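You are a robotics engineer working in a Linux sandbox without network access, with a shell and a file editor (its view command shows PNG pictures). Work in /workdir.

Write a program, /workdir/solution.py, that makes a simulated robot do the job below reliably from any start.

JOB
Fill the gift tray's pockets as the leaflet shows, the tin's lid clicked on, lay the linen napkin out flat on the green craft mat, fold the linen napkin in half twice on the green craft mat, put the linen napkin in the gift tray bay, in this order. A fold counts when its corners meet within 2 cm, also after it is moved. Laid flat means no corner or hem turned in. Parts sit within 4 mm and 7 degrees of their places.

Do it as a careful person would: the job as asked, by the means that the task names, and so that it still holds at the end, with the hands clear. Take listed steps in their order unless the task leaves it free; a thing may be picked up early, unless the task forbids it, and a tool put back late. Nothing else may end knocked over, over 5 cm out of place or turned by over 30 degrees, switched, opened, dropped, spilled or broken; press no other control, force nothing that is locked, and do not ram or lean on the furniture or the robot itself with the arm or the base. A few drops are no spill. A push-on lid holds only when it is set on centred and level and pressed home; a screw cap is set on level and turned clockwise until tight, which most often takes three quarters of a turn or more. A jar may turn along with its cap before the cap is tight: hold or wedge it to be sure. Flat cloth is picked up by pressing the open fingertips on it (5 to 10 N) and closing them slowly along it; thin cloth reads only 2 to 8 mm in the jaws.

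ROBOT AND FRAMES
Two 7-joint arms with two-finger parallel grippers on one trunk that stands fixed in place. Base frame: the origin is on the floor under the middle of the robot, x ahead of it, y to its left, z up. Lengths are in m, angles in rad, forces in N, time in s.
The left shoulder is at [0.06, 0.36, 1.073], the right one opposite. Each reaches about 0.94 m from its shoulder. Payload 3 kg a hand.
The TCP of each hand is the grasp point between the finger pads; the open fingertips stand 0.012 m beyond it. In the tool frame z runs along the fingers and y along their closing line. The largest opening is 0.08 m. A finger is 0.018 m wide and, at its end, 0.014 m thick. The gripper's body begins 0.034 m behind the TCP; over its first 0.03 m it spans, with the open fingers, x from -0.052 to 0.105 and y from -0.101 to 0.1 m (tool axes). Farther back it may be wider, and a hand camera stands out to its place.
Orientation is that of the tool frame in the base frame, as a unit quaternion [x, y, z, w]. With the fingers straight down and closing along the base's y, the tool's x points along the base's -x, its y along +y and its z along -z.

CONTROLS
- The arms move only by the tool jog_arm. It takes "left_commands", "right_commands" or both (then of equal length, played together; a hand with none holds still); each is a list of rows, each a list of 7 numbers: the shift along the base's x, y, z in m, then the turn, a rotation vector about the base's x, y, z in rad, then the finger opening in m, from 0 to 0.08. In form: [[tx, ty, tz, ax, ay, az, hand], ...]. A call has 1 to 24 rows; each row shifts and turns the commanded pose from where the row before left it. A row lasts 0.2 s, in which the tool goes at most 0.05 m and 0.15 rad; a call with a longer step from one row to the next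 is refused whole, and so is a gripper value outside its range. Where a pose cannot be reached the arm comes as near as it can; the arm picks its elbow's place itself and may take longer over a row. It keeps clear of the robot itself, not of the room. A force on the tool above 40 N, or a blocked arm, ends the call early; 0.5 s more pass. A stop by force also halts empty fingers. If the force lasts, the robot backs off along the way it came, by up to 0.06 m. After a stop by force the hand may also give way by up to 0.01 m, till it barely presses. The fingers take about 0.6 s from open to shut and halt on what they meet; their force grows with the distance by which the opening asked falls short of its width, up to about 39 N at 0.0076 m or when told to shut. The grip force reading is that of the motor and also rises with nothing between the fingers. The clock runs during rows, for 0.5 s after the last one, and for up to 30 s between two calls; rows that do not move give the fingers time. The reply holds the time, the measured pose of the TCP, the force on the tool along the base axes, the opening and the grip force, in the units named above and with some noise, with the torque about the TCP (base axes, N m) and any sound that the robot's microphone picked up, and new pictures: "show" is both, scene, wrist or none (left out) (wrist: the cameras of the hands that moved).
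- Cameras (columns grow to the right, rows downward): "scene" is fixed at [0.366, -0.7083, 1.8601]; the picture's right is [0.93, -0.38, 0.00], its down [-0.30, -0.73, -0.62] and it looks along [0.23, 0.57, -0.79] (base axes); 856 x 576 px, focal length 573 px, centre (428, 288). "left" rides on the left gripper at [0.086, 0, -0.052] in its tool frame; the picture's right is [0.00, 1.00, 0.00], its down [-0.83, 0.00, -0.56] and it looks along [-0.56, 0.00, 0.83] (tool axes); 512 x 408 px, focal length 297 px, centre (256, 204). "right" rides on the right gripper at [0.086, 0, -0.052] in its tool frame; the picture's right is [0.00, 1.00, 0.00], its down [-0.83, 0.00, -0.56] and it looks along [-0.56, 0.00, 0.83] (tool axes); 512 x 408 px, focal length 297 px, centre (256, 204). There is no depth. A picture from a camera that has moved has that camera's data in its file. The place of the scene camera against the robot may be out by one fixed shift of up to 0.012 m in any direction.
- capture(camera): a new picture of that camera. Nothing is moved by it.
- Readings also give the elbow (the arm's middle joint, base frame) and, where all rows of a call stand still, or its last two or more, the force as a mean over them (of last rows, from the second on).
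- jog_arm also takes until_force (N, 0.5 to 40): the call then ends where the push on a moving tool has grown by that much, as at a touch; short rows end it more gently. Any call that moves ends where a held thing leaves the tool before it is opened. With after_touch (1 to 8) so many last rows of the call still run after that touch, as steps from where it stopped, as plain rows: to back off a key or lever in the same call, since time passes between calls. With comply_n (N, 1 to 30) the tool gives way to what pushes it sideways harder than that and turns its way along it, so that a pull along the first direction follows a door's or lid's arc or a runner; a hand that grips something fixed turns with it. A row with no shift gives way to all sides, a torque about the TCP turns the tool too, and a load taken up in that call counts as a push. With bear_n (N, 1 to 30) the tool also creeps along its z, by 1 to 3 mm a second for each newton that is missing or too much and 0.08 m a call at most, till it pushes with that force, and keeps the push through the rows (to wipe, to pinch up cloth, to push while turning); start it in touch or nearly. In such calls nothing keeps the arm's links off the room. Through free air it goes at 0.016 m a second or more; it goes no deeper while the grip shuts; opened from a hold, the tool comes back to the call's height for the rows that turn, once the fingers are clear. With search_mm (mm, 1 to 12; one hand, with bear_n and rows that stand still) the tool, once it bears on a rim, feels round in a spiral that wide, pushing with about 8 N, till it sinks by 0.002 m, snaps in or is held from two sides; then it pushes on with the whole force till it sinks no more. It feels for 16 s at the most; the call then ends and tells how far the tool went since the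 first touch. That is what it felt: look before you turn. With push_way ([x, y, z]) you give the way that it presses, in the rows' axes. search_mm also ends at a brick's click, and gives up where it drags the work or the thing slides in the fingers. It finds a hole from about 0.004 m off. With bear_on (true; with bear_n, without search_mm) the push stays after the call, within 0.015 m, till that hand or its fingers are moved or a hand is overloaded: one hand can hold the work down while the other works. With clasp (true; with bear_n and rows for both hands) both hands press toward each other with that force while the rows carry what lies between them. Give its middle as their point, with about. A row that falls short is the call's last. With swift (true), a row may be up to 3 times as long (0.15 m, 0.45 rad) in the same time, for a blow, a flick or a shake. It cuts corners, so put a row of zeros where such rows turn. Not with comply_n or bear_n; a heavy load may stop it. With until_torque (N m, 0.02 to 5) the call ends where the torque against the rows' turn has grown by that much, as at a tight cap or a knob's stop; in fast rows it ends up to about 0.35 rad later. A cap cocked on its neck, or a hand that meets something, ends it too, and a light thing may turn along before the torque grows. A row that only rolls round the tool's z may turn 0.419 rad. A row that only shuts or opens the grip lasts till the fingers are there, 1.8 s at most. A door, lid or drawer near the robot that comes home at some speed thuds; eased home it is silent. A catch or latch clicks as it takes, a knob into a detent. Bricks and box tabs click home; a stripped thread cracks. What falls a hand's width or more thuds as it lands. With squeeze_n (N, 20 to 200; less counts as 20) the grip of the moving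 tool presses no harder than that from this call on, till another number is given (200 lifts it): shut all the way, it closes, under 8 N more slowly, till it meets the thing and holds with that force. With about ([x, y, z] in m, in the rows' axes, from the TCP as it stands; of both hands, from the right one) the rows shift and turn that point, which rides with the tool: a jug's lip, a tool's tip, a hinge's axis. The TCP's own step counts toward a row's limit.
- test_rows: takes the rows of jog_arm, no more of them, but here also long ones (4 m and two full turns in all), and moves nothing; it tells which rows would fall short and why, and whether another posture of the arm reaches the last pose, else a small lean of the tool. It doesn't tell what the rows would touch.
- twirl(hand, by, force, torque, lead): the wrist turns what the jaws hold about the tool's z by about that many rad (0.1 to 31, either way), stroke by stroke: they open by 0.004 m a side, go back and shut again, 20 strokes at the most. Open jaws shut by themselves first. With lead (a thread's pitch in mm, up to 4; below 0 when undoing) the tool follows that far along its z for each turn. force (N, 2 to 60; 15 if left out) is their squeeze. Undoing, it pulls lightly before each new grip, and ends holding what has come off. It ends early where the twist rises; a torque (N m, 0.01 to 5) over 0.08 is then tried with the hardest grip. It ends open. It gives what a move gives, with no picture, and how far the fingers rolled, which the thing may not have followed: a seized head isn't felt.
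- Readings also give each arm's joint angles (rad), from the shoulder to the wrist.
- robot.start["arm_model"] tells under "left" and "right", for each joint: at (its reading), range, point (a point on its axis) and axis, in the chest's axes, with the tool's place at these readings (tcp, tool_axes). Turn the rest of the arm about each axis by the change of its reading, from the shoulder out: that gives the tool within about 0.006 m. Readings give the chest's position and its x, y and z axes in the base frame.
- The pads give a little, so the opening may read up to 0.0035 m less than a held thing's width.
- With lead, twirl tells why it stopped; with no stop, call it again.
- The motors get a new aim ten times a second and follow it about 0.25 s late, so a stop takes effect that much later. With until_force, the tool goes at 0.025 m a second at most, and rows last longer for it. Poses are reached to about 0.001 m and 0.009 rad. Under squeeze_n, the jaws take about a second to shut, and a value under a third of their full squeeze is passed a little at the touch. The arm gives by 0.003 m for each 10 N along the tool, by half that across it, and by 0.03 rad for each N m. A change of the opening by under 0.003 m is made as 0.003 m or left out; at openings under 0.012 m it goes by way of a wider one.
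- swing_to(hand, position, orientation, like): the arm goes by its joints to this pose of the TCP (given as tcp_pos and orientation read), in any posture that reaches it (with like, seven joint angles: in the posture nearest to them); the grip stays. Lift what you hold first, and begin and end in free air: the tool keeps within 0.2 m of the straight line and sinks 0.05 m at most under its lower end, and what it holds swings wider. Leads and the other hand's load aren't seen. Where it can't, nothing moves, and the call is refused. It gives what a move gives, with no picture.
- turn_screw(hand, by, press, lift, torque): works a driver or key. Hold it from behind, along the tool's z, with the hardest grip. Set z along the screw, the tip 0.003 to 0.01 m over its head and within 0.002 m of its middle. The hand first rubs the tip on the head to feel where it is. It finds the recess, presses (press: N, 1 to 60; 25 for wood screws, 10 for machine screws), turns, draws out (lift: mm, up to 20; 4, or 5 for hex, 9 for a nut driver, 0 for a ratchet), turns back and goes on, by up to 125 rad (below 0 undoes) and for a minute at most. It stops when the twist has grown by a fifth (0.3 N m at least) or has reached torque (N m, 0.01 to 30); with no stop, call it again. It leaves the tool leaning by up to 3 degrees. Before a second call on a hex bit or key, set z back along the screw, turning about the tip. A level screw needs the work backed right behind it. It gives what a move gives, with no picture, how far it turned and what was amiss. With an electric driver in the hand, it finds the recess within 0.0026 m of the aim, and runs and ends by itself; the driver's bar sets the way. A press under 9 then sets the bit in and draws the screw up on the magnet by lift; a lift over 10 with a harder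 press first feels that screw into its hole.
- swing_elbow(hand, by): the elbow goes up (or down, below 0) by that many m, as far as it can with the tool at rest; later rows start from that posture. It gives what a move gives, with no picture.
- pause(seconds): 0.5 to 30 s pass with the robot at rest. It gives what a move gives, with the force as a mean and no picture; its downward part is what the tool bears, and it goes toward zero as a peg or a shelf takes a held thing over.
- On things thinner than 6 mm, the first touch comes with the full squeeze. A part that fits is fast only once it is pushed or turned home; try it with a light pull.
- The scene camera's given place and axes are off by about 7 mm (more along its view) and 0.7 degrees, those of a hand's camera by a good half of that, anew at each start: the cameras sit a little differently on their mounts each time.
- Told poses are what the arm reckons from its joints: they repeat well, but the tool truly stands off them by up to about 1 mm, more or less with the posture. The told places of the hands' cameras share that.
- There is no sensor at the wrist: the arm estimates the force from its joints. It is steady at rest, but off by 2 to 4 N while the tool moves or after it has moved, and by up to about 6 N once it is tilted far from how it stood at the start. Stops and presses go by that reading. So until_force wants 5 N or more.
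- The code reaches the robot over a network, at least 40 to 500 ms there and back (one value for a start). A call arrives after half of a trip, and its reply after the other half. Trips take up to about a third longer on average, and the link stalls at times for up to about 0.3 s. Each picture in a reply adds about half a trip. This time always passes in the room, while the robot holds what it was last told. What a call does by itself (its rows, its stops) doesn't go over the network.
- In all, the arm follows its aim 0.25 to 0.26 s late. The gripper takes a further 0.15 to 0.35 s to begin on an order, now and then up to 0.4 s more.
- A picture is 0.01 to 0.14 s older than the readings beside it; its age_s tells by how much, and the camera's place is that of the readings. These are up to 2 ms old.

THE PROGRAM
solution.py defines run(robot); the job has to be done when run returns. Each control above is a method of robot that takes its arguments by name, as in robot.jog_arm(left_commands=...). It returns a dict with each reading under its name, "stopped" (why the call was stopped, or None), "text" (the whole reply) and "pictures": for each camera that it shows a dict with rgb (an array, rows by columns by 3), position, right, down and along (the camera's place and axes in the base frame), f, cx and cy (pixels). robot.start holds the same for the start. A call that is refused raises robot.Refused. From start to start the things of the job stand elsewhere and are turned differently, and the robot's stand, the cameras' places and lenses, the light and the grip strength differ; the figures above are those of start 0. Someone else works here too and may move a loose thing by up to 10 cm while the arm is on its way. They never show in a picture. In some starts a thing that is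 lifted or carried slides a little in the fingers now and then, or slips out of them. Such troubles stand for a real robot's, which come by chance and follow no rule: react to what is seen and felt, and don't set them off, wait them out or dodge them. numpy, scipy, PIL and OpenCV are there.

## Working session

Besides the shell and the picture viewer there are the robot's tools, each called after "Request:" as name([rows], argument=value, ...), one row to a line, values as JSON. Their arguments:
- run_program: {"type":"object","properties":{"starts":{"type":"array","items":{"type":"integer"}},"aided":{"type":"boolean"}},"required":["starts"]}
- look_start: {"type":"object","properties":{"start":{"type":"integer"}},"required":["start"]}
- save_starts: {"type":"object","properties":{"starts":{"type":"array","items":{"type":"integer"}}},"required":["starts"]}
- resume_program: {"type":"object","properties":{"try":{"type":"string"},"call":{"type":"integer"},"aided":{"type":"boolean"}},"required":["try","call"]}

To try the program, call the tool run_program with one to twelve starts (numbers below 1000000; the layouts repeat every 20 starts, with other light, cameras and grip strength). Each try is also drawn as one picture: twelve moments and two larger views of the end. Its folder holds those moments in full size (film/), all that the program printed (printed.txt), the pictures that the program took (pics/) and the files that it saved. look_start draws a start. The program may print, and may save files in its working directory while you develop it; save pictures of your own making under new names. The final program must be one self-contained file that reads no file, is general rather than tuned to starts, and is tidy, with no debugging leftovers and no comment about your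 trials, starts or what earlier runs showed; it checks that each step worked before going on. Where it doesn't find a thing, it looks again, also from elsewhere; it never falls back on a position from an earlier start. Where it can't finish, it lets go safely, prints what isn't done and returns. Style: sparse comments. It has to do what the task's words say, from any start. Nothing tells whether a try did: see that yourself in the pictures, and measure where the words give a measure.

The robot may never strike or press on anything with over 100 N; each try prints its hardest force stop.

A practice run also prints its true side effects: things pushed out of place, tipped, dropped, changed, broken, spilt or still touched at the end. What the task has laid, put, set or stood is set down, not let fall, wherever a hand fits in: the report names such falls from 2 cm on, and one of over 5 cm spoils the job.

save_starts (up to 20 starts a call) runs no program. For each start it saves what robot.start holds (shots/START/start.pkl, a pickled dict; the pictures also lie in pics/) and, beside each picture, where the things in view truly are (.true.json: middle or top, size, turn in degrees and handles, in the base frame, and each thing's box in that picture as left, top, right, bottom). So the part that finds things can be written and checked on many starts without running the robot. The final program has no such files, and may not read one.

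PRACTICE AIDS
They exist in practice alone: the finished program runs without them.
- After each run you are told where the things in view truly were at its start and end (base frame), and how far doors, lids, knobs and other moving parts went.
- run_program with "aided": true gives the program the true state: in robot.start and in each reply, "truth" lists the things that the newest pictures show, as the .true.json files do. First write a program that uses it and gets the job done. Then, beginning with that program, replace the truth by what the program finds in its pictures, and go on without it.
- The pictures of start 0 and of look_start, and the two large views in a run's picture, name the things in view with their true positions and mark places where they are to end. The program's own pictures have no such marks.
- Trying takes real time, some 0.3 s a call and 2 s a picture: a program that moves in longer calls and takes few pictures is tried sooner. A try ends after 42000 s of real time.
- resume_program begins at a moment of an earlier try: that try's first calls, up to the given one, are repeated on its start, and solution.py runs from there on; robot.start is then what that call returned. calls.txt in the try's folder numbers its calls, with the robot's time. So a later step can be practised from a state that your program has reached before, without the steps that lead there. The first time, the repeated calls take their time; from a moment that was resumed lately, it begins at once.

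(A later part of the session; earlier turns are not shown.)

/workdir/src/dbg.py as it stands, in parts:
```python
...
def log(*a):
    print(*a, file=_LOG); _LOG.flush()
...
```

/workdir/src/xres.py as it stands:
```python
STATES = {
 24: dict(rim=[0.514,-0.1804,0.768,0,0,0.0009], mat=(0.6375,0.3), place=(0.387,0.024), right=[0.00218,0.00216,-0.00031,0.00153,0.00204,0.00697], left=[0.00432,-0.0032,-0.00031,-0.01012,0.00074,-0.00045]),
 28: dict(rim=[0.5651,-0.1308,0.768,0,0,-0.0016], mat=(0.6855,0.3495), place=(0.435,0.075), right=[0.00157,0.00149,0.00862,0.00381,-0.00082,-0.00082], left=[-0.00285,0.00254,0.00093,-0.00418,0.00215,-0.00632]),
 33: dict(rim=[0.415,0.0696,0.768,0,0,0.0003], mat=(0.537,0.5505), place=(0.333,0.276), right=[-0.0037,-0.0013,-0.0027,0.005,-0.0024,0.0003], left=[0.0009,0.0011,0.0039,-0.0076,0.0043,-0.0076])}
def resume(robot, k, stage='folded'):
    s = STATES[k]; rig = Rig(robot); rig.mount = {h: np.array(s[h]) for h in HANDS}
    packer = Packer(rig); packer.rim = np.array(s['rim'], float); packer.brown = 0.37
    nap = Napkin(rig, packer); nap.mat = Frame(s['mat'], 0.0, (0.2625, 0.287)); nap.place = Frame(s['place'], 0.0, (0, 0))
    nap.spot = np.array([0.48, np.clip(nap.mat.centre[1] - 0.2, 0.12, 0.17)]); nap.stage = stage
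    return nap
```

Request:
run_program(starts=[63,73,60,70,68,65,61,69,74,64,71,66], aided=true)

```text
start 63: the program ran to its end; ended at 1267 s after 640 calls; force stops 0; side effects: gift napkin is still touched; picture: runs/053_start63/film.png
truly, at the start (base frame, m): votive cup middle [0.761, -0.034, 0.757], turned -99.0 degrees; candle tin middle [0.593, -0.197, 0.76], turned -96.0 degrees; sealed scent vial middle [0.505, -0.171, 0.771], turned -41.0 degrees; matchbox middle [0.493, -0.279, 0.758], turned -96.0 degrees; votive candle middle [0.679, -0.232, 0.765], turned -35.0 degrees; tin lid middle [0.436, -0.179, 0.746], turned 97.0 degrees; linen napkin middle [0.776, 0.136, 0.762], its own corners [[0.732, 0.038, 0.745], [0.84, 0.094, 0.741], [0.839, 0.115, 0.75], [0.679, 0.201, 0.756]], 22% lying open; green craft mat top [0.685, 0.55, 0.742], turned -90.0 degrees; gift tray bay top [0.565, 0.107, 0.745], turned -90.0 degrees; gift set leaflet middle [0.926, -0.11, 0.883], turned -90.0 degrees; wooden gift tray middle [0.565, 0.07, 0.754], turned -90.0 degrees; blue flower glass middle [0.665, -0.425, 0.77], turned -90.0 degrees; blue flower glass middle [0.755, -0.425, 0.77], turned -90.0 degrees; blue flower glass middle [0.635, -0.51, 0.77], turned -90.0 degrees; blue flower glass middle [0.815, -0.505, 0.77], turned -90.0 degrees
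truly, at the end (base frame, m): votive cup middle [0.644, -0.043, 0.769], turned -70.0 degrees; candle tin middle [0.577, -0.043, 0.772], turned -51.0 degrees; sealed scent vial middle [0.518, -0.042, 0.783], turned -71.0 degrees; matchbox middle [0.474, -0.043, 0.77], turned -90.0 degrees; votive candle middle [0.643, -0.043, 0.782], turned -20.0 degrees; tin lid middle [0.577, -0.043, 0.789], turned 126.0 degrees; linen napkin middle [0.484, 0.141, 1.34], its own corners [[0.462, 0.201, 1.208], [0.497, 0.081, 1.139], [0.406, 0.15, 1.308], [0.475, 0.133, 1.484]], 14% lying open; gift tray bay top [0.565, 0.107, 0.745], turned -90.0 degrees; blue flower glass middle [0.665, -0.425, 0.77], turned -90.0 degrees; wooden gift tray middle [0.565, 0.07, 0.754], turned -90.0 degrees; blue flower glass middle [0.635, -0.51, 0.77], turned -90.0 degrees
! cup  cup has moved; filled | .b17=92 =97 =97 =97 | .b17=88 | .b17=96 =98 =98 =98 =98 o1:19- | ..b19=92 =89 | WALL

start 73: the program ran to its end; ended at 685 s after 433 calls; force stops 0; side effects: none; picture: runs/053_start73/film.png
truly, at the start (base frame, m): votive cup middle [0.565, -0.218, 0.757], turned -53.0 degrees; candle tin middle [0.458, -0.227, 0.76], turned 63.0 degrees; sealed scent vial middle [0.587, -0.102, 0.771], turned 136.0 degrees; matchbox middle [0.332, -0.257, 0.758], turned 76.0 degrees; votive candle middle [0.576, 0.0, 0.765], turned -36.0 degrees; tin lid middle [0.366, -0.16, 0.746], turned -17.0 degrees; linen napkin middle [0.626, 0.135, 0.762], its own corners [[0.582, 0.038, 0.745], [0.69, 0.094, 0.741], [0.689, 0.115, 0.75], [0.529, 0.2, 0.756]], 22% lying open; green craft mat top [0.535, 0.55, 0.742], turned -90.0 degrees; gift tray bay top [0.415, 0.107, 0.745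], turned -90.0 degrees; gift set leaflet middle [0.776, -0.11, 0.883], turned -90.0 degrees; blue flower glass middle [0.605, -0.425, 0.77], turned -90.0 degrees; blue flower glass middle [0.515, -0.425, 0.77], turned -90.0 degrees; wooden gift tray middle [0.415, 0.07, 0.754], turned -90.0 degrees
truly, at the end (base frame, m): votive cup middle [0.496, -0.043, 0.769], turned -52.0 degrees; candle tin middle [0.428, -0.043, 0.772], turned 94.0 degrees; sealed scent vial middle [0.368, -0.043, 0.783], turned 46.0 degrees; matchbox middle [0.325, -0.044, 0.77], turned 90.0 degrees; votive candle middle [0.495, -0.044, 0.782], turned -36.0 degrees; tin lid middle [0.428, -0.043, 0.789], turned -60.0 degrees; linen napkin middle [0.411, 0.103, 0.748], its own corners [[0.487, 0.186, 0.75], [0.484, 0.189, 0.746], [0.488, 0.181, 0.746], [0.489, 0.186, 0.749]], 26% lying open; green craft mat top [0.535, 0.55, 0.742], turned -90.0 degrees; gift tray bay top [0.415, 0.106, 0.745], turned -90.0 degrees; wooden gift tray middle [0.415, 0.069, 0.754], turned -90.0 degrees; blue flower glass middle [0.515, -0.425, 0.77], turned -90.0 degrees; blue flower glass middle [0.605, -0.425, 0.77], turned -90.0 degrees; blue flower glass middle [0.485, -0.51, 0.77], turned -90.0 degrees; blue flower glass middle [0.575, -0.505, 0.77], turned -90.0 degrees; gift set leaflet middle [0.776, -0.11, 0.883], turned -90.0 degrees; blue flower glass middle [0.665, -0.505, 0.77], turned -90.0 degrees
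! cup  cup has moved; filled | .b19b19.b19=83 =75 | .b19b17=98 =100 o1:9+ w38/36 o2:13+ o3:8+ DONE@4573

start 60: the program ran to its end; ended at 757 s after 445 calls; force stops 0; side effects: none; picture: runs/053_start60/film.png
truly, at the start (base frame, m): votive cup middle [0.508, -0.338, 0.757], turned 92.0 degrees; candle tin middle [0.596, -0.443, 0.76], turned -38.0 degrees; sealed scent vial middle [0.672, -0.404, 0.771], turned 170.0 degrees; matchbox middle [0.62, -0.319, 0.758], turned -134.0 degrees; votive candle middle [0.746, -0.225, 0.765], turned -175.0 degrees; tin lid middle [0.479, -0.434, 0.746], turned 150.0 degrees; linen napkin middle [0.776, -0.014, 0.762], its own corners [[0.732, -0.112, 0.745], [0.84, -0.056, 0.741], [0.839, -0.035, 0.75], [0.679, 0.051, 0.756]], 22% lying open; green craft mat top [0.685, 0.4, 0.742], turned -90.0 degrees; gift tray bay top [0.565, -0.043, 0.745], turned -90.0 degrees; wooden gift tray middle [0.565, -0.08, 0.754], turned -90.0 degrees; gift set leaflet middle [0.926, -0.26, 0.883], turned -90.0 degrees
truly, at the end (base frame, m): votive cup middle [0.645, -0.192, 0.769], turned 107.0 degrees; candle tin middle [0.576, -0.193, 0.772], turned -36.0 degrees; sealed scent vial middle [0.517, -0.193, 0.783], turned 170.0 degrees; matchbox middle [0.473, -0.192, 0.77], turned -90.0 degrees; votive candle middle [0.643, -0.193, 0.782], turned -175.0 degrees; tin lid middle [0.576, -0.193, 0.789], turned 169.0 degrees; linen napkin middle [0.564, -0.04, 0.747], its own corners [[0.64, 0.043, 0.746], [0.644, 0.041, 0.746], [0.645, 0.04, 0.746], [0.642, 0.04, 0.748]], 27% lying open; gift tray bay top [0.565, -0.043, 0.745], turned -90.0 degrees; wooden gift tray middle [0.565, -0.08, 0.754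], turned -90.0 degrees; blue flower glass middle [0.665, -0.575, 0.77], turned -90.0 degrees; gift set leaflet middle [0.926, -0.26, 0.883], turned -90.0 degrees; blue flower glass middle [0.635, -0.66, 0.77], turned -90.0 degrees
filled | .b19b18=98 =98 o1:13- | ..b18=99 =100 o1:3+ w46/40 o2:12+ C o3:5+ DONE@4926

start 70: the program ran to its end; ended at 1336 s after 830 calls; force stops 4, the hardest at 40 N; side effects: none; picture: runs/053_start70/film.png
truly, at the start (base frame, m): votive cup middle [0.674, -0.354, 0.757], turned -152.0 degrees; candle tin middle [0.466, -0.235, 0.76], turned 153.0 degrees; sealed scent vial middle [0.683, -0.142, 0.771], turned 180.0 degrees; matchbox middle [0.672, -0.209, 0.758], turned 166.0 degrees; votive candle middle [0.471, -0.322, 0.765], turned 105.0 degrees; tin lid middle [0.365, -0.192, 0.746], turned -157.0 degrees; linen napkin middle [0.676, 0.085, 0.762], its own corners [[0.632, -0.012, 0.745], [0.74, 0.044, 0.741], [0.739, 0.065, 0.75], [0.579, 0.15, 0.756]], 22% lying open; green craft mat top [0.585, 0.5, 0.742], turned -90.0 degrees; gift tray bay top [0.465, 0.057, 0.745], turned -90.0 degrees; gift set leaflet middle [0.823, -0.152, 0.883], turned -89.0 degrees; blue flower glass middle [0.565, -0.475, 0.77], turned -90.0 degrees; blue flower glass middle [0.655, -0.475, 0.77], turned -90.0 degrees; wooden gift tray middle [0.465, 0.02, 0.754], turned -90.0 degrees; blue flower glass middle [0.625, -0.555, 0.77], turned -90.0 degrees
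truly, at the end (base frame, m): votive cup middle [0.546, -0.092, 0.769], turned -122.0 degrees; candle tin middle [0.477, -0.091, 0.772], turned 138.0 degrees; sealed scent vial middle [0.418, -0.092, 0.783], turned 166.0 degrees; matchbox middle [0.373, -0.092, 0.77], turned 91.0 degrees; votive candle middle [0.546, -0.091, 0.782], turned 134.0 degrees; tin lid middle [0.477, -0.091, 0.789], turned 170.0 degrees; linen napkin middle [0.516, 0.387, 0.744], its own corners [[0.598, 0.224, 0.747], [0.579, 0.56, 0.743], [0.608, 0.544, 0.743], [0.592, 0.215, 0.743]], 51% lying open; green craft mat top [0.585, 0.5, 0.742], turned -90.0 degrees; gift tray bay top [0.465, 0.057, 0.745], turned -90.0 degrees; blue flower glass middle [0.565, -0.475, 0.77], turned -90.0 degrees; blue flower glass middle [0.535, -0.56, 0.77], turned -90.0 degrees; wooden gift tray middle [0.465, 0.02, 0.754], turned -90.0 degrees; blue flower glass middle [0.655, -0.475, 0.77], turned -90.0 degrees; blue flower glass middle [0.625, -0.555, 0.77], turned -90.0 degrees
~matchbox ~matchbox ~matchbox ~matchbox ~matchbox ~matchbox ~matchbox ~matchbox ~matchbox ~matchbox ~matchbox ~matchbox ~matchbox ~matchbox ~matchbox ! matchbox into its place; filled | .b0...b23=35 =35 | .b19b17=94 =100 =100 =100 | ..b0b18=96 =100 o1:33- Stopped: wall. Not done: laying out, folding and stowing the napkin.

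start 68: the program ran to its end; ended at 1087 s after 705 calls; force stops 0; side effects: gift napkin is still touched; picture: runs/053_start68/film.png
truly, at the start (base frame, m): votive cup middle [0.778, -0.318, 0.757], turned 174.0 degrees; candle tin middle [0.584, -0.365, 0.76], turned -40.0 degrees; sealed scent vial middle [0.519, -0.469, 0.771], turned 91.0 degrees; matchbox middle [0.461, -0.464, 0.758], turned -105.0 degrees; votive candle middle [0.711, -0.451, 0.765], turned -81.0 degrees; tin lid middle [0.48, -0.34, 0.746], turned 174.0 degrees; linen napkin middle [0.776, -0.065, 0.762], its own corners [[0.731, -0.162, 0.745], [0.84, -0.106, 0.741], [0.839, -0.085, 0.75], [0.679, 0.0, 0.756]], 22% lying open; green craft mat top [0.685, 0.35, 0.742], turned -90.0 degrees; gift tray bay top [0.565, -0.093, 0.745], turned -90.0 degrees; wooden gift tray middle [0.565, -0.13, 0.754], turned -90.0 degrees; gift set leaflet middle [0.925, -0.302, 0.883], turned -90.0 degrees; blue flower glass middle [0.665, -0.625, 0.77], turned -90.0 degrees
truly, at the end (base frame, m): votive cup middle [0.643, -0.242, 0.769], turned 175.0 degrees; candle tin middle [0.574, -0.242, 0.772], turned -39.0 degrees; sealed scent vial middle [0.515, -0.242, 0.783], turned 106.0 degrees; matchbox middle [0.471, -0.241, 0.77], turned -90.0 degrees; votive candle middle [0.642, -0.243, 0.782], turned -51.0 degrees; tin lid middle [0.574, -0.242, 0.789], turned -111.0 degrees; linen napkin middle [0.484, 0.137, 1.432], its own corners [[0.441, 0.087, 1.321], [0.506, 0.121, 1.522], [0.503, 0.067, 1.293], [0.478, 0.141, 1.383]], 11% lying open; green craft mat top [0.685, 0.35, 0.742], turned -90.0 degrees; gift tray bay top [0.564, -0.093, 0.745], turned -90.0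 degrees; blue flower glass middle [0.665, -0.625, 0.77], turned -90.0 degrees; wooden gift tray middle [0.564, -0.13, 0.754], turned -90.0 degrees; blue flower glass middle [0.635, -0.71, 0.77], turned -90.0 degrees
~tin ! cup and): the force on the tool changed by a; filled | .b22b22.b19=51 =51 | .b19b15=97 =98 o1:18- | .b19b19...!B corner came free; | WALL

start 65: the program ran to its end; ended at 814 s after 506 calls; force stops 4, the hardest at 58 N; side effects: none; picture: runs/053_start65/film.png
truly, at the start (base frame, m): votive cup middle [0.483, -0.305, 0.757], turned 3.0 degrees; candle tin middle [0.415, -0.437, 0.76], turned 149.0 degrees; sealed scent vial middle [0.609, -0.315, 0.771], turned -116.0 degrees; matchbox middle [0.604, -0.382, 0.758], turned -148.0 degrees; votive candle middle [0.589, -0.201, 0.765], turned 43.0 degrees; tin lid middle [0.332, -0.335, 0.746], turned -162.0 degrees; linen napkin middle [0.626, -0.015, 0.762], its own corners [[0.581, -0.112, 0.745], [0.69, -0.056, 0.741], [0.689, -0.035, 0.75], [0.529, 0.05, 0.756]], 22% lying open; green craft mat top [0.535, 0.4, 0.742], turned -90.0 degrees; gift tray bay top [0.415, -0.043, 0.745], turned -90.0 degrees; gift set leaflet middle [0.776, -0.26, 0.883], turned -90.0 degrees; wooden gift tray middle [0.415, -0.08, 0.754], turned -90.0 degrees
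truly, at the end (base frame, m): votive cup middle [0.496, -0.191, 0.769], turned 30.0 degrees; candle tin middle [0.427, -0.191, 0.772], turned -165.0 degrees; sealed scent vial middle [0.367, -0.191, 0.783], turned -117.0 degrees; matchbox middle [0.324, -0.193, 0.77], turned -90.0 degrees; votive candle middle [0.495, -0.192, 0.782], turned 13.0 degrees; tin lid middle [0.427, -0.191, 0.789], turned -101.0 degrees; linen napkin middle [0.412, -0.042, 0.748], its own corners [[0.492, 0.041, 0.748], [0.494, 0.039, 0.747], [0.491, 0.032, 0.747], [0.485, 0.039, 0.746]], 26% lying open; green craft mat top [0.535, 0.4, 0.742], turned -90.0 degrees; gift tray bay top [0.415, -0.043, 0.745], turned -90.0 degrees; wooden gift tray middle [0.415, -0.08, 0.754], turned -90.0 degrees; blue flower glass middle [0.515, -0.575, 0.77], turned -90.0 degrees; blue flower glass middle [0.605, -0.575, 0.77], turned -90.0 degrees; blue flower glass middle [0.485, -0.66, 0.77], turned -90.0 degrees; blue flower glass middle [0.575, -0.655, 0.77], turned -90.0 degrees; gift set leaflet middle [0.776, -0.26, 0.883], turned -90.0 degrees; blue flower glass middle [0.665, -0.655, 0.77], turned -90.0 degrees
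filled | ...b18!lay stopped in row 2 (left hand): the force ; | .b18=96 =99 =100 o1:8+ w41/40 o2:15+ C o3:9+ DONE@5278

start 61: the program ran to its end; ended at 612 s after 382 calls; force stops 1, the hardest at 40 N; side effects: none; picture: runs/053_start61/film.png
truly, at the start (base frame, m): votive cup middle [0.532, -0.449, 0.757], turned 90.0 degrees; candle tin middle [0.453, -0.51, 0.76], turned 160.0 degrees; sealed scent vial middle [0.615, -0.415, 0.771], turned -29.0 degrees; matchbox middle [0.431, -0.372, 0.758], turned -137.0 degrees; votive candle middle [0.598, -0.321, 0.765], turned -151.0 degrees; tin lid middle [0.345, -0.414, 0.746], turned -131.0 degrees; linen napkin middle [0.626, -0.115, 0.762], its own corners [[0.581, -0.212, 0.745], [0.69, -0.156, 0.741], [0.689, -0.135, 0.75], [0.529, -0.05, 0.756]], 22% lying open; green craft mat top [0.535, 0.3, 0.742], turned -90.0 degrees; gift tray bay top [0.415, -0.143, 0.745], turned -90.0 degrees; gift set leaflet middle [0.777, -0.363, 0.883], turned -90.0 degrees; wooden gift tray middle [0.415, -0.18, 0.754], turned -90.0 degrees; blue flower glass middle [0.605, -0.675, 0.77], turned -90.0 degrees
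truly, at the end (base frame, m): votive cup middle [0.495, -0.292, 0.769], turned 105.0 degrees; candle tin middle [0.428, -0.292, 0.772], turned 174.0 degrees; sealed scent vial middle [0.366, -0.291, 0.783], turned -29.0 degrees; matchbox middle [0.324, -0.293, 0.77], turned -90.0 degrees; votive candle middle [0.496, -0.292, 0.782], turned -106.0 degrees; tin lid middle [0.428, -0.292, 0.789], turned -161.0 degrees; linen napkin middle [0.415, -0.139, 0.748], its own corners [[0.49, -0.055, 0.748], [0.493, -0.058, 0.747], [0.491, -0.058, 0.746], [0.483, -0.053, 0.746]], 27% lying open; green craft mat top [0.535, 0.3, 0.742], turned -90.0 degrees; gift tray bay top [0.415, -0.143, 0.745], turned -90.0 degrees; wooden gift tray middle [0.415, -0.18, 0.754], turned -90.0 degrees; blue flower glass middle [0.515, -0.675, 0.77], turned -90.0 degrees; blue flower glass middle [0.605, -0.675, 0.77], turned -90.0 degrees; blue flower glass middle [0.485, -0.76, 0.77], turned -90.0 degrees; blue flower glass middle [0.575, -0.755, 0.77], turned -90.0 degrees; gift set leaflet middle [0.777, -0.363, 0.883], turned -90.0 degrees; blue flower glass middle [0.665, -0.755, 0.77], turned -90.0 degrees
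! tin  tin has moved; filled | ..b18=97 =99 =99 o1:6+ w35/40 o2:13+ C o3:11+ DONE@3971

start 69: the program ran to its end; ended at 755 s after 442 calls; force stops 0; side effects: none; picture: runs/053_start69/film.png
truly, at the start (base frame, m): votive cup middle [0.63, -0.472, 0.757], turned 68.0 degrees; candle tin middle [0.646, -0.353, 0.76], turned 168.0 degrees; sealed scent vial middle [0.698, -0.198, 0.771], turned -1.0 degrees; matchbox middle [0.352, -0.392, 0.758], turned 131.0 degrees; votive candle middle [0.627, -0.232, 0.765], turned -11.0 degrees; tin lid middle [0.473, -0.409, 0.746], turned 142.0 degrees; linen napkin middle [0.676, -0.065, 0.762], its own corners [[0.631, -0.162, 0.745], [0.74, -0.106, 0.741], [0.739, -0.085, 0.75], [0.579, 0.0, 0.756]], 22% lying open; green craft mat top [0.585, 0.35, 0.742], turned -90.0 degrees; gift tray bay top [0.465, -0.093, 0.745], turned -90.0 degrees; wooden gift tray middle [0.465, -0.13, 0.754], turned -90.0 degrees; gift set leaflet middle [0.826, -0.31, 0.883], turned -90.0 degrees
truly, at the end (base frame, m): votive cup middle [0.543, -0.243, 0.769], turned 98.0 degrees; candle tin middle [0.474, -0.242, 0.772], turned -147.0 degrees; sealed scent vial middle [0.416, -0.242, 0.783], turned 14.0 degrees; matchbox middle [0.372, -0.241, 0.77], turned -90.0 degrees; votive candle middle [0.541, -0.243, 0.782], turned -11.0 degrees; tin lid middle [0.474, -0.242, 0.789], turned 147.0 degrees; linen napkin middle [0.464, -0.091, 0.748], its own corners [[0.537, -0.006, 0.75], [0.535, -0.009, 0.746], [0.546, -0.011, 0.746], [0.542, -0.009, 0.75]], 26% lying open; green craft mat top [0.585, 0.35, 0.742], turned -90.0 degrees; gift tray bay top [0.464, -0.094, 0.745], turned -90.0 degrees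; wooden gift tray middle [0.464, -0.131, 0.754], turned -90.0 degrees; blue flower glass middle [0.565, -0.625, 0.77], turned -90.0 degrees; blue flower glass middle [0.535, -0.71, 0.77], turned -90.0 degrees; blue flower glass middle [0.655, -0.625, 0.77], turned -90.0 degrees; gift set leaflet middle [0.826, -0.31, 0.883], turned -90.0 degrees; blue flower glass middle [0.625, -0.705, 0.77], turned -90.0 degrees
~tin filled | .b25.b20=81 | .b20b18=88 =100 o1:8+ w34/28 o2:17+ C o3:11+ DONE@4833

start 74: the program ran to its end; ended at 706 s after 457 calls; force stops 0; side effects: none; picture: runs/053_start74/film.png
truly, at the start (base frame, m): votive cup middle [0.675, -0.334, 0.757], turned 25.0 degrees; candle tin middle [0.345, -0.412, 0.76], turned 135.0 degrees; sealed scent vial middle [0.638, -0.412, 0.771], turned 144.0 degrees; matchbox middle [0.48, -0.37, 0.758], turned -15.0 degrees; votive candle middle [0.617, -0.218, 0.765], turned 87.0 degrees; tin lid middle [0.561, -0.339, 0.746], turned 86.0 degrees; linen napkin middle [0.676, -0.015, 0.762], its own corners [[0.631, -0.112, 0.745], [0.74, -0.056, 0.741], [0.739, -0.035, 0.75], [0.579, 0.05, 0.756]], 22% lying open; green craft mat top [0.585, 0.4, 0.742], turned -90.0 degrees; gift tray bay top [0.465, -0.043, 0.745], turned -90.0 degrees; wooden gift tray middle [0.465, -0.08, 0.754], turned -90.0 degrees; gift set leaflet middle [0.826, -0.26, 0.883], turned -90.0 degrees; blue flower glass middle [0.565, -0.575, 0.77], turned -90.0 degrees; blue flower glass middle [0.655, -0.575, 0.77], turned -90.0 degrees
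truly, at the end (base frame, m): votive cup middle [0.546, -0.191, 0.769], turned 10.0 degrees; candle tin middle [0.478, -0.191, 0.772], turned 165.0 degrees; sealed scent vial middle [0.418, -0.192, 0.783], turned 159.0 degrees; matchbox middle [0.374, -0.193, 0.77], turned 90.0 degrees; votive candle middle [0.545, -0.191, 0.782], turned 87.0 degrees; tin lid middle [0.478, -0.191, 0.789], turned -4.0 degrees; linen napkin middle [0.463, -0.04, 0.748], its own corners [[0.539, 0.043, 0.749], [0.526, 0.049, 0.746], [0.54, 0.042, 0.746], [0.543, 0.042, 0.747]], 26% lying open; green craft mat top [0.585, 0.4, 0.742], turned -90.0 degrees; gift tray bay top [0.465, -0.043, 0.745], turned -90.0 degrees; wooden gift tray middle [0.465, -0.08, 0.754], turned -90.0 degrees; blue flower glass middle [0.565, -0.575, 0.77], turned -90.0 degrees; blue flower glass middle [0.535, -0.66, 0.77], turned -90.0 degrees; blue flower glass middle [0.655, -0.575, 0.77], turned -90.0 degrees; gift set leaflet middle [0.826, -0.26, 0.883], turned -90.0 degrees; blue flower glass middle [0.625, -0.655, 0.77], turned -90.0 degrees
filled | .b22.b0.b19=94 =98 o1:6+ w33/41 o2:19+ C o3:18+ DONE@4730

start 64: the program ran to its end; ended at 604 s after 364 calls; force stops 0; side effects: none; picture: runs/053_start64/film.png
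truly, at the start (base frame, m): votive cup middle [0.721, -0.265, 0.757], turned 170.0 degrees; candle tin middle [0.444, -0.401, 0.76], turned 67.0 degrees; sealed scent vial middle [0.439, -0.499, 0.771], turned -89.0 degrees; matchbox middle [0.662, -0.492, 0.758], turned 98.0 degrees; votive candle middle [0.526, -0.434, 0.765], turned 120.0 degrees; tin lid middle [0.507, -0.518, 0.746], turned -20.0 degrees; linen napkin middle [0.726, -0.115, 0.762], its own corners [[0.681, -0.212, 0.745], [0.79, -0.156, 0.741], [0.789, -0.135, 0.75], [0.629, -0.05, 0.756]], 22% lying open; green craft mat top [0.635, 0.3, 0.742], turned -90.0 degrees; gift tray bay top [0.515, -0.143, 0.745], turned -90.0 degrees; wooden gift tray middle [0.515, -0.18, 0.754], turned -90.0 degrees
truly, at the end (base frame, m): votive cup middle [0.594, -0.292, 0.769], turned 80.0 degrees; candle tin middle [0.528, -0.293, 0.772], turned 141.0 degrees; sealed scent vial middle [0.467, -0.291, 0.783], turned -73.0 degrees; matchbox middle [0.424, -0.292, 0.77], turned 90.0 degrees; votive candle middle [0.593, -0.292, 0.782], turned 135.0 degrees; tin lid middle [0.528, -0.293, 0.789], turned 55.0 degrees; linen napkin middle [0.512, -0.143, 0.748], its own corners [[0.588, -0.061, 0.751], [0.588, -0.063, 0.752], [0.581, -0.055, 0.746], [0.584, -0.059, 0.746]], 27% lying open; gift tray bay top [0.515, -0.143, 0.745], turned -90.0 degrees; wooden gift tray middle [0.515, -0.18, 0.754], turned -90.0 degrees; blue flower glass middle [0.615, -0.675, 0.77], turned -90.0 degrees; blue flower glass middle [0.585, -0.76, 0.77], turned -90.0 degrees; gift set leaflet middle [0.876, -0.36, 0.883], turned -90.0 degrees; blue flower glass middle [0.705, -0.675, 0.77], turned -90.0 degrees
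filled | .b18=97 =100 o1:23- | .b16=98 =98 =98 o1:10+ w37/40 o2:13+ o3:12+ DONE@3902

start 71: the program ran to its end; ended at 678 s after 389 calls; force stops 0; side effects: none; picture: runs/053_start71/film.png
truly, at the start (base frame, m): votive cup middle [0.45, -0.353, 0.757], turned -11.0 degrees; candle tin middle [0.664, -0.33, 0.76], turned -89.0 degrees; sealed scent vial middle [0.585, -0.439, 0.771], turned -143.0 degrees; matchbox middle [0.475, -0.431, 0.758], turned 53.0 degrees; votive candle middle [0.704, -0.15, 0.765], turned -119.0 degrees; tin lid middle [0.574, -0.312, 0.746], turned -103.0 degrees; linen napkin middle [0.726, -0.015, 0.762], its own corners [[0.681, -0.112, 0.745], [0.79, -0.056, 0.741], [0.789, -0.035, 0.75], [0.629, 0.05, 0.756]], 22% lying open; green craft mat top [0.635, 0.4, 0.742], turned -90.0 degrees; gift tray bay top [0.515, -0.043, 0.745], turned -90.0 degrees; wooden gift tray middle [0.515, -0.08, 0.754], turned -90.0 degrees; gift set leaflet middle [0.876, -0.26, 0.883], turned -90.0 degrees; blue flower glass middle [0.615, -0.575, 0.77], turned -90.0 degrees; blue flower glass middle [0.705, -0.575, 0.77], turned -90.0 degrees
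truly, at the end (base frame, m): votive cup middle [0.592, -0.195, 0.769], turned 4.0 degrees; candle tin middle [0.524, -0.194, 0.772], turned -74.0 degrees; sealed scent vial middle [0.464, -0.194, 0.783], turned -128.0 degrees; matchbox middle [0.421, -0.194, 0.77], turned 89.0 degrees; votive candle middle [0.591, -0.196, 0.782], turned -164.0 degrees; tin lid middle [0.524, -0.194, 0.789], turned -37.0 degrees; linen napkin middle [0.513, -0.04, 0.747], its own corners [[0.584, 0.045, 0.746], [0.595, 0.04, 0.746], [0.592, 0.037, 0.747], [0.591, 0.039, 0.747]], 27% lying open; gift tray bay top [0.513, -0.045, 0.745], turned -90.0 degrees; wooden gift tray middle [0.513, -0.082, 0.754], turned -90.0 degrees; blue flower glass middle [0.615, -0.575, 0.77], turned -90.0 degrees; blue flower glass middle [0.585, -0.66, 0.77], turned -90.0 degrees; gift set leaflet middle [0.876, -0.26, 0.883], turned -90.0 degrees; blue flower glass middle [0.705, -0.575, 0.77], turned -90.0 degrees
! tin  tin has moved; ~tin ~matchbox ~matchbox ~matchbox ~matchbox filled | .b16=98 =100 o1:11- | .b18=98 =98 o1:7+ w39/30 o2:17+ C o3:12+ DONE@4157

start 66: the program ran to its end; ended at 1213 s after 670 calls; force stops 1, the hardest at 40 N; side effects: gift napkin is still touched; picture: runs/053_start66/film.png
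truly, at the start (base frame, m): votive cup middle [0.606, -0.3, 0.757], turned 101.0 degrees; candle tin middle [0.448, -0.435, 0.76], turned -23.0 degrees; sealed scent vial middle [0.37, -0.523, 0.771], turned -58.0 degrees; matchbox middle [0.588, -0.438, 0.758], turned 22.0 degrees; votive candle middle [0.346, -0.327, 0.765], turned 159.0 degrees; tin lid middle [0.326, -0.438, 0.746], turned -118.0 degrees; linen napkin middle [0.626, -0.065, 0.762], its own corners [[0.581, -0.162, 0.745], [0.69, -0.106, 0.741], [0.689, -0.085, 0.75], [0.529, 0.0, 0.756]], 22% lying open; green craft mat top [0.535, 0.35, 0.742], turned -90.0 degrees; gift tray bay top [0.415, -0.093, 0.745], turned -90.0 degrees; wooden gift tray middle [0.415, -0.13, 0.754], turned -90.0 degrees; gift set leaflet middle [0.776, -0.31, 0.883], turned -90.0 degrees; blue flower glass middle [0.515, -0.625, 0.77], turned -90.0 degrees
truly, at the end (base frame, m): votive cup middle [0.494, -0.242, 0.769], turned 116.0 degrees; candle tin middle [0.427, -0.243, 0.772], turned -10.0 degrees; sealed scent vial middle [0.366, -0.242, 0.783], turned -28.0 degrees; matchbox middle [0.323, -0.242, 0.77], turned 90.0 degrees; votive candle middle [0.493, -0.242, 0.782], turned 114.0 degrees; tin lid middle [0.427, -0.243, 0.789], turned -79.0 degrees; linen napkin middle [0.479, 0.125, 1.181], its own corners [[0.474, 0.152, 1.113], [0.434, 0.099, 0.961], [0.56, 0.135, 1.113], [0.481, 0.136, 1.428]], 16% lying open; gift tray bay top [0.415, -0.093, 0.745], turned -90.0 degrees; wooden gift tray middle [0.415, -0.13, 0.754], turned -90.0 degrees; gift set leaflet middle [0.777, -0.312, 0.883], turned -90.0 degrees
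filled | ..b20=88 =99 =98 o1:33- | ..b23b26..!B corner came free; | .WALL
```

```bash
cd /workdir; cat > an28.py <<'E'
import sys,re,glob,numpy as np
for r in sorted(sum([glob.glob('runs/'+x) for x in sys.argv[1].split(',')],[])):
    L=open(r+'/log.txt').read().splitlines(); tag=''; g=''
    for l in L:
        if l.startswith('## '): tag=l[3:]
        if l.startswith('SHAPE o '): o=l
        if l.startswith('SHAPE o1 '): s=l
        if tag=='F1' and 'squeeze_n' in l: g=re.findall(r'g(0\.\d+)',l)
        if l.startswith('GAPS o1 '):
            c=np.array(eval(re.search(r'(\[\[.*\]\])',l)[1])); R=c[c[:,1]<0]; Lf=c[c[:,1]>0]
            print(r[5:].replace('_start','/'),re.sub(r' area [\d.]+| at \[.*?\]|SHAPE o |open | top.*','',o).replace(', ',','),g,'||',re.sub(r'SHAPE o1 | area.*','',s).replace(', ',','),l.split()[2:4],'R',(R[0]-R[1]).tolist(),'L',(Lf[0]-Lf[1]).tolist())
E
python3 an28.py '051*,053*' | sed "s/'//g; s/, /,/g; s/0\.00//g"
```

```text
051/40 [331,330,336,330] skew 2 dent 4.7 blunt [2,5,2,1] 1.0 true [333,336,335,336] 0 z [1,1,1,1] [2,2] || [336,169,337,166] skew 1 dent 2.5 blunt [2,4,3,1] [4,True] R [-1,-4,1] L [4,-2,0]
051/43 [332,337,336,332] skew 1 dent 3.5 blunt [2,3,3,1] 0.98 true [334,338,337,335] 4 z [0,0,2,1] [21,2] || [338,168,337,167] skew -3 dent 5.9 blunt [1,1,4,1] [39,False] R [32,-21,10] L [-5,4,-2]
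051/44 [332,332,334,334] skew 7 dent 3.0 blunt [1,2,3,2] 0.98 true [335,338,336,334] 6 z [1,2,1,1] [23,23] || [336,166,334,167] skew 2 dent 2.7 blunt [1,1,2,1] [6,True] R [3,-5,2] L [5,-3,2]
051/45 [336,334,336,333] skew 4 dent 2.6 blunt [3,3,4,2] 1.0 true [335,338,335,337] 5 z [1,1,1,1] [22,24] || [337,169,339,165] skew -1 dent 4.4 blunt [0,2,6,1] [8,True] R [2,-5,1] L [6,-6,0]
051/49 [328,330,336,333] skew 3 dent 8.5 blunt [1,6,5,1] 0.99 true [328,337,337,336] 3 z [1,1,1,1] [24,2] || [334,166,337,168] skew 3 dent 5.9 blunt [3,4,4,1] [6,False] R [1,-6,1] L [2,-1,0]
051/50 [332,327,334,329] skew 4 dent 5.6 blunt [3,2,4,0] 1.0 true [331,336,336,333] 6 z [1,2,1,1] [25,23] || [333,166,337,167] skew 1 dent 4.1 blunt [1,1,5,2] [9,True] R [-1,-9,2] L [5,-2,0]
051/51 [332,331,337,329] skew -2 dent 4.2 blunt [2,3,2,1] 1.0 true [333,337,337,332] -2 z [1,1,1,2] [21,21] || [335,167,337,164] skew -1 dent 4.4 blunt [0,3,3,1] [7,True] R [2,-4,0] L [7,-1,0]
051/54 [334,336,334,332] skew 7 dent 2.7 blunt [1,3,2,1] 1.0 true [336,336,336,334] 6 z [1,1,1,2] [33,22] || [335,169,343,166] skew 3 dent 4.4 blunt [2,5,6,1] [7,True] R [-1,5,0] L [-5,5,0]
053/60 [331,335,334,333] skew 6 dent 2.8 blunt [1,3,2,3] 0.98 true [333,338,336,330] 4 z [1,1,1,1] [23,23] || [332,175,339,148] skew 1 dent 6.9 blunt [7,8,8,3] [13,False] R [7,6,1] L [4,13,1]
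053/60 [330,333,333,332] skew -1 dent 3.3 blunt [1,1,0,2] 1.0 true [333,336,336,335] 0 z [2,1,3,2] [23,24] || [329,167,336,167] skew 1 dent 4.4 blunt [2,6,1,1] [3,True] R [0,1,0] L [2,1,3]
053/61 [334,327,334,333] skew 0 dent 6.9 blunt [3,3,2,4] 0.99 true [329,336,335,334] -4 z [1,1,3,3] [25,22] || [332,165,334,166] skew -1 dent 4.0 blunt [2,4,2,1] [6,True] R [2,-6,0] L [-6,-2,-2]
053/63 [333,330,332,328] skew -5 dent 4.4 blunt [3,3,0,1] 0.98 true [333,336,335,334] -6 z [1,-1,1,1] [21,23] || [328,170,346,160] skew -17 dent 23.9 blunt [3,5,31,4] [19,False] R [-3,-14,0] L [-5,19,-4]
053/64 [332,328,336,332] skew -1 dent 6.2 blunt [3,2,1,1] 1.0 true [331,336,335,333] 3 z [2,1,9,1] [19,24] || [323,168,340,165] skew -13 dent 15.6 blunt [1,1,18,3] [23,False] R [0,-5,0] L [10,19,-9]
053/64 [328,325,332,331] skew -6 dent 6.5 blunt [0,3,2,5] 0.98 true [327,332,337,327] -20 z [1,1,2,10] [24,24] || [329,167,338,166] skew -7 dent 4.6 blunt [1,6,2,4] [10,True] R [0,-1,-1] L [7,7,2]
053/65 [334,337,338,334] skew 2 dent 3.7 blunt [2,5,1,3] 1.0 true [335,337,336,331] -1 z [1,1,6,1] [2,2] || [336,170,336,164] skew -3 dent 4.3 blunt [2,5,1,3] [8,True] R [3,-1,0] L [-4,0,-7]
053/66 [333,332,337,330] skew 5 dent 6.8 blunt [5,3,3,3] 0.98 true [324,338,337,336] 5 z [4,1,1,1] [2,26] || [334,165,341,171] skew -17 dent 15.2 blunt [4,3,18,5] [33,False] R [5,7,1] L [29,-17,0]
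053/68 [329,332,336,335] skew 5 dent 4.6 blunt [2,3,3,1] 0.98 true [331,338,338,331] 4 z [1,1,1,2] [19,22] || [334,172,339,155] skew -6 dent 6.1 blunt [6,3,6,1] [18,False] R [4,1,1] L [4,12,13]
053/69 [331,333,332,333] skew 5 dent 4.3 blunt [3,1,5,1] 1.0 true [335,337,336,329] 9 z [1,1,1,1] [32,22] || [332,168,339,167] skew -8 dent 5.4 blunt [3,3,6,1] [8,True] R [4,-8,0] L [4,-4,-1]
053/70 [329,334,338,330] skew 6 dent 5.6 blunt [1,3,4,3] 1.0 true [326,334,337,334] 5 z [6,1,1,1] [34,23] || [333,167,341,168] skew -9 dent 13.5 blunt [4,4,16,3] [33,False] R [6,9,4] L [-29,16,0]
053/71 [333,332,335,335] skew 4 dent 2.5 blunt [1,1,3,2] 1.0 true [334,336,336,337] 4 z [1,1,1,1] [53,21] || [336,166,339,168] skew 0 dent 7.9 blunt [12,5,7,2] [11,False] R [-6,-10,0] L [8,-7,0]
053/71 [329,324,332,332] skew -3 dent 6.5 blunt [4,1,1,1] 0.98 true [327,333,336,336] -3 z [1,1,1,1] [37,25] || [332,166,334,168] skew -5 dent 5.4 blunt [1,4,2,1] [7,True] R [-1,7,0] L [4,2,1]
053/73 [333,337,334,333] skew 2 dent 2.8 blunt [2,2,0,3] 1.0 true [331,337,338,332] -7 z [1,3,1,10] [23,23] || [334,170,338,166] skew 0 dent 4.6 blunt [2,3,4,1] [9,True] R [1,-5,1] L [9,1,0]
053/74 [332,333,335,332] skew 7 dent 4.0 blunt [4,3,4,2] 0.98 true [333,334,335,331] 5 z [1,1,1,1] [22,19] || [333,167,337,167] skew 5 dent 5.4 blunt [1,6,6,1] [6,True] R [2,-6,0] L [5,-2,0]
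```

```bash
cd /workdir; ls; ls src; wc -l src/*.py; cat b.sh f.sh; ls -d */ | head -50
```

```text
__pycache__
an1.py
an10.py
an11.py
an12.py
an13.py
an14.py
an15.py
an16.py
an17.py
an18.py
an19.py
an2.py
an20.py
an21.py
an22.py
an23.py
an24.py
an25.py
an26.py
an27.py
an28.py
an3.py
an4.py
an5.py
an6.py
an7.py
an8.py
an9.py
b.sh
f.sh
kin.py
lg.sh
mock.py
mockdir
mont.py
pics
runs
shots
solution.py
src
start0
t.sh
t_col.py
t_col2.py
t_cone.py
t_dbg.py
t_dim.py
t_dim2.py
t_flap.py
t_geo.py
t_kin.py
t_m.py
t_out.py
t_p.py
t_see.py
t_tip.py
tools.py
v
z.py
z2.py
z3.py
z4.py
cloth.py
cloth_old.py
cloth_v10.py
cloth_v2.py
cloth_v3.py
cloth_v4.py
cloth_v5.py
cloth_v6.py
cloth_v7.py
cloth_v8.py
cloth_v9.py
core.py
dbg.py
main.py
see_air.py
see_cloth.py
see_cloth_v4.py
see_cloth_v7.py
see_tray.py
see_tray_v1.py
tray.py
tray_v1.py
x0.py
x1.py
x10.py
x11.py
x12.py
x13.py
x14.py
x15.py
x16.py
x17.py
x18.py
x19.py
x2.py
x20.py
x21.py
x22.py
x23.py
x24.py
x25.py
x26.py
x27.py
x28.py
x29.py
x3.py
x30.py
x4.py
x5.py
x6.py
x7.py
x8.py
x9.py
xc.py
xf2.py
xlib.py
xlib2.py
xlib3.py
xlib4.py
xres.py
xt.py
   647 src/cloth.py
   291 src/cloth_old.py
   644 src/cloth_v10.py
   383 src/cloth_v2.py
   436 src/cloth_v3.py
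   471 src/cloth_v4.py
   478 src/cloth_v5.py
   515 src/cloth_v6.py
   532 src/cloth_v7.py
   615 src/cloth_v8.py
   626 src/cloth_v9.py
   286 src/core.py
    49 src/dbg.py
    37 src/main.py
   112 src/see_air.py
   123 src/see_cloth.py
   147 src/see_cloth_v4.py
   116 src/see_cloth_v7.py
   203 src/see_tray.py
   198 src/see_tray_v1.py
   362 src/tray.py
   321 src/tray_v1.py
    46 src/x0.py
    23 src/x1.py
    64 src/x10.py
    25 src/x11.py
    23 src/x12.py
    51 src/x13.py
    13 src/x14.py
    21 src/x15.py
    16 src/x16.py
    70 src/x17.py
    30 src/x18.py
    12 src/x19.py
    49 src/x2.py
     4 src/x20.py
    77 src/x21.py
     6 src/x22.py
     6 src/x23.py
    30 src/x24.py
     4 src/x25.py
     4 src/x26.py
    28 src/x27.py
     4 src/x28.py
     4 src/x29.py
   105 src/x3.py
     2 src/x30.py
    34 src/x4.py
    25 src/x5.py
     7 src/x6.py
    57 src/x7.py
    44 src/x8.py
    37 src/x9.py
    52 src/xc.py
   135 src/xf2.py
    61 src/xlib.py
    92 src/xlib2.py
    66 src/xlib3.py
    60 src/xlib4.py
    10 src/xres.py
     3 src/xt.py
  8992 total
#!/bin/bash
cd /workdir/src; cat core.py see_cloth.py see_air.py see_tray.py tray.py cloth.py main.py dbg.py xlib4.py xres.py $1.py | grep -v '#FINAL$' > ../solution.py; python3 -m py_compile ../solution.py
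#!/bin/bash
cd /workdir/src; cat core.py see_cloth.py see_air.py see_tray.py tray.py cloth.py main.py | grep -v '#DBG$' | sed 's/  #FINAL$//' > ${1:-../solution.py}; python3 -m py_compile ${1:-../solution.py}
__pycache__/
mockdir/
pics/
runs/
shots/
src/
start0/
v/
```

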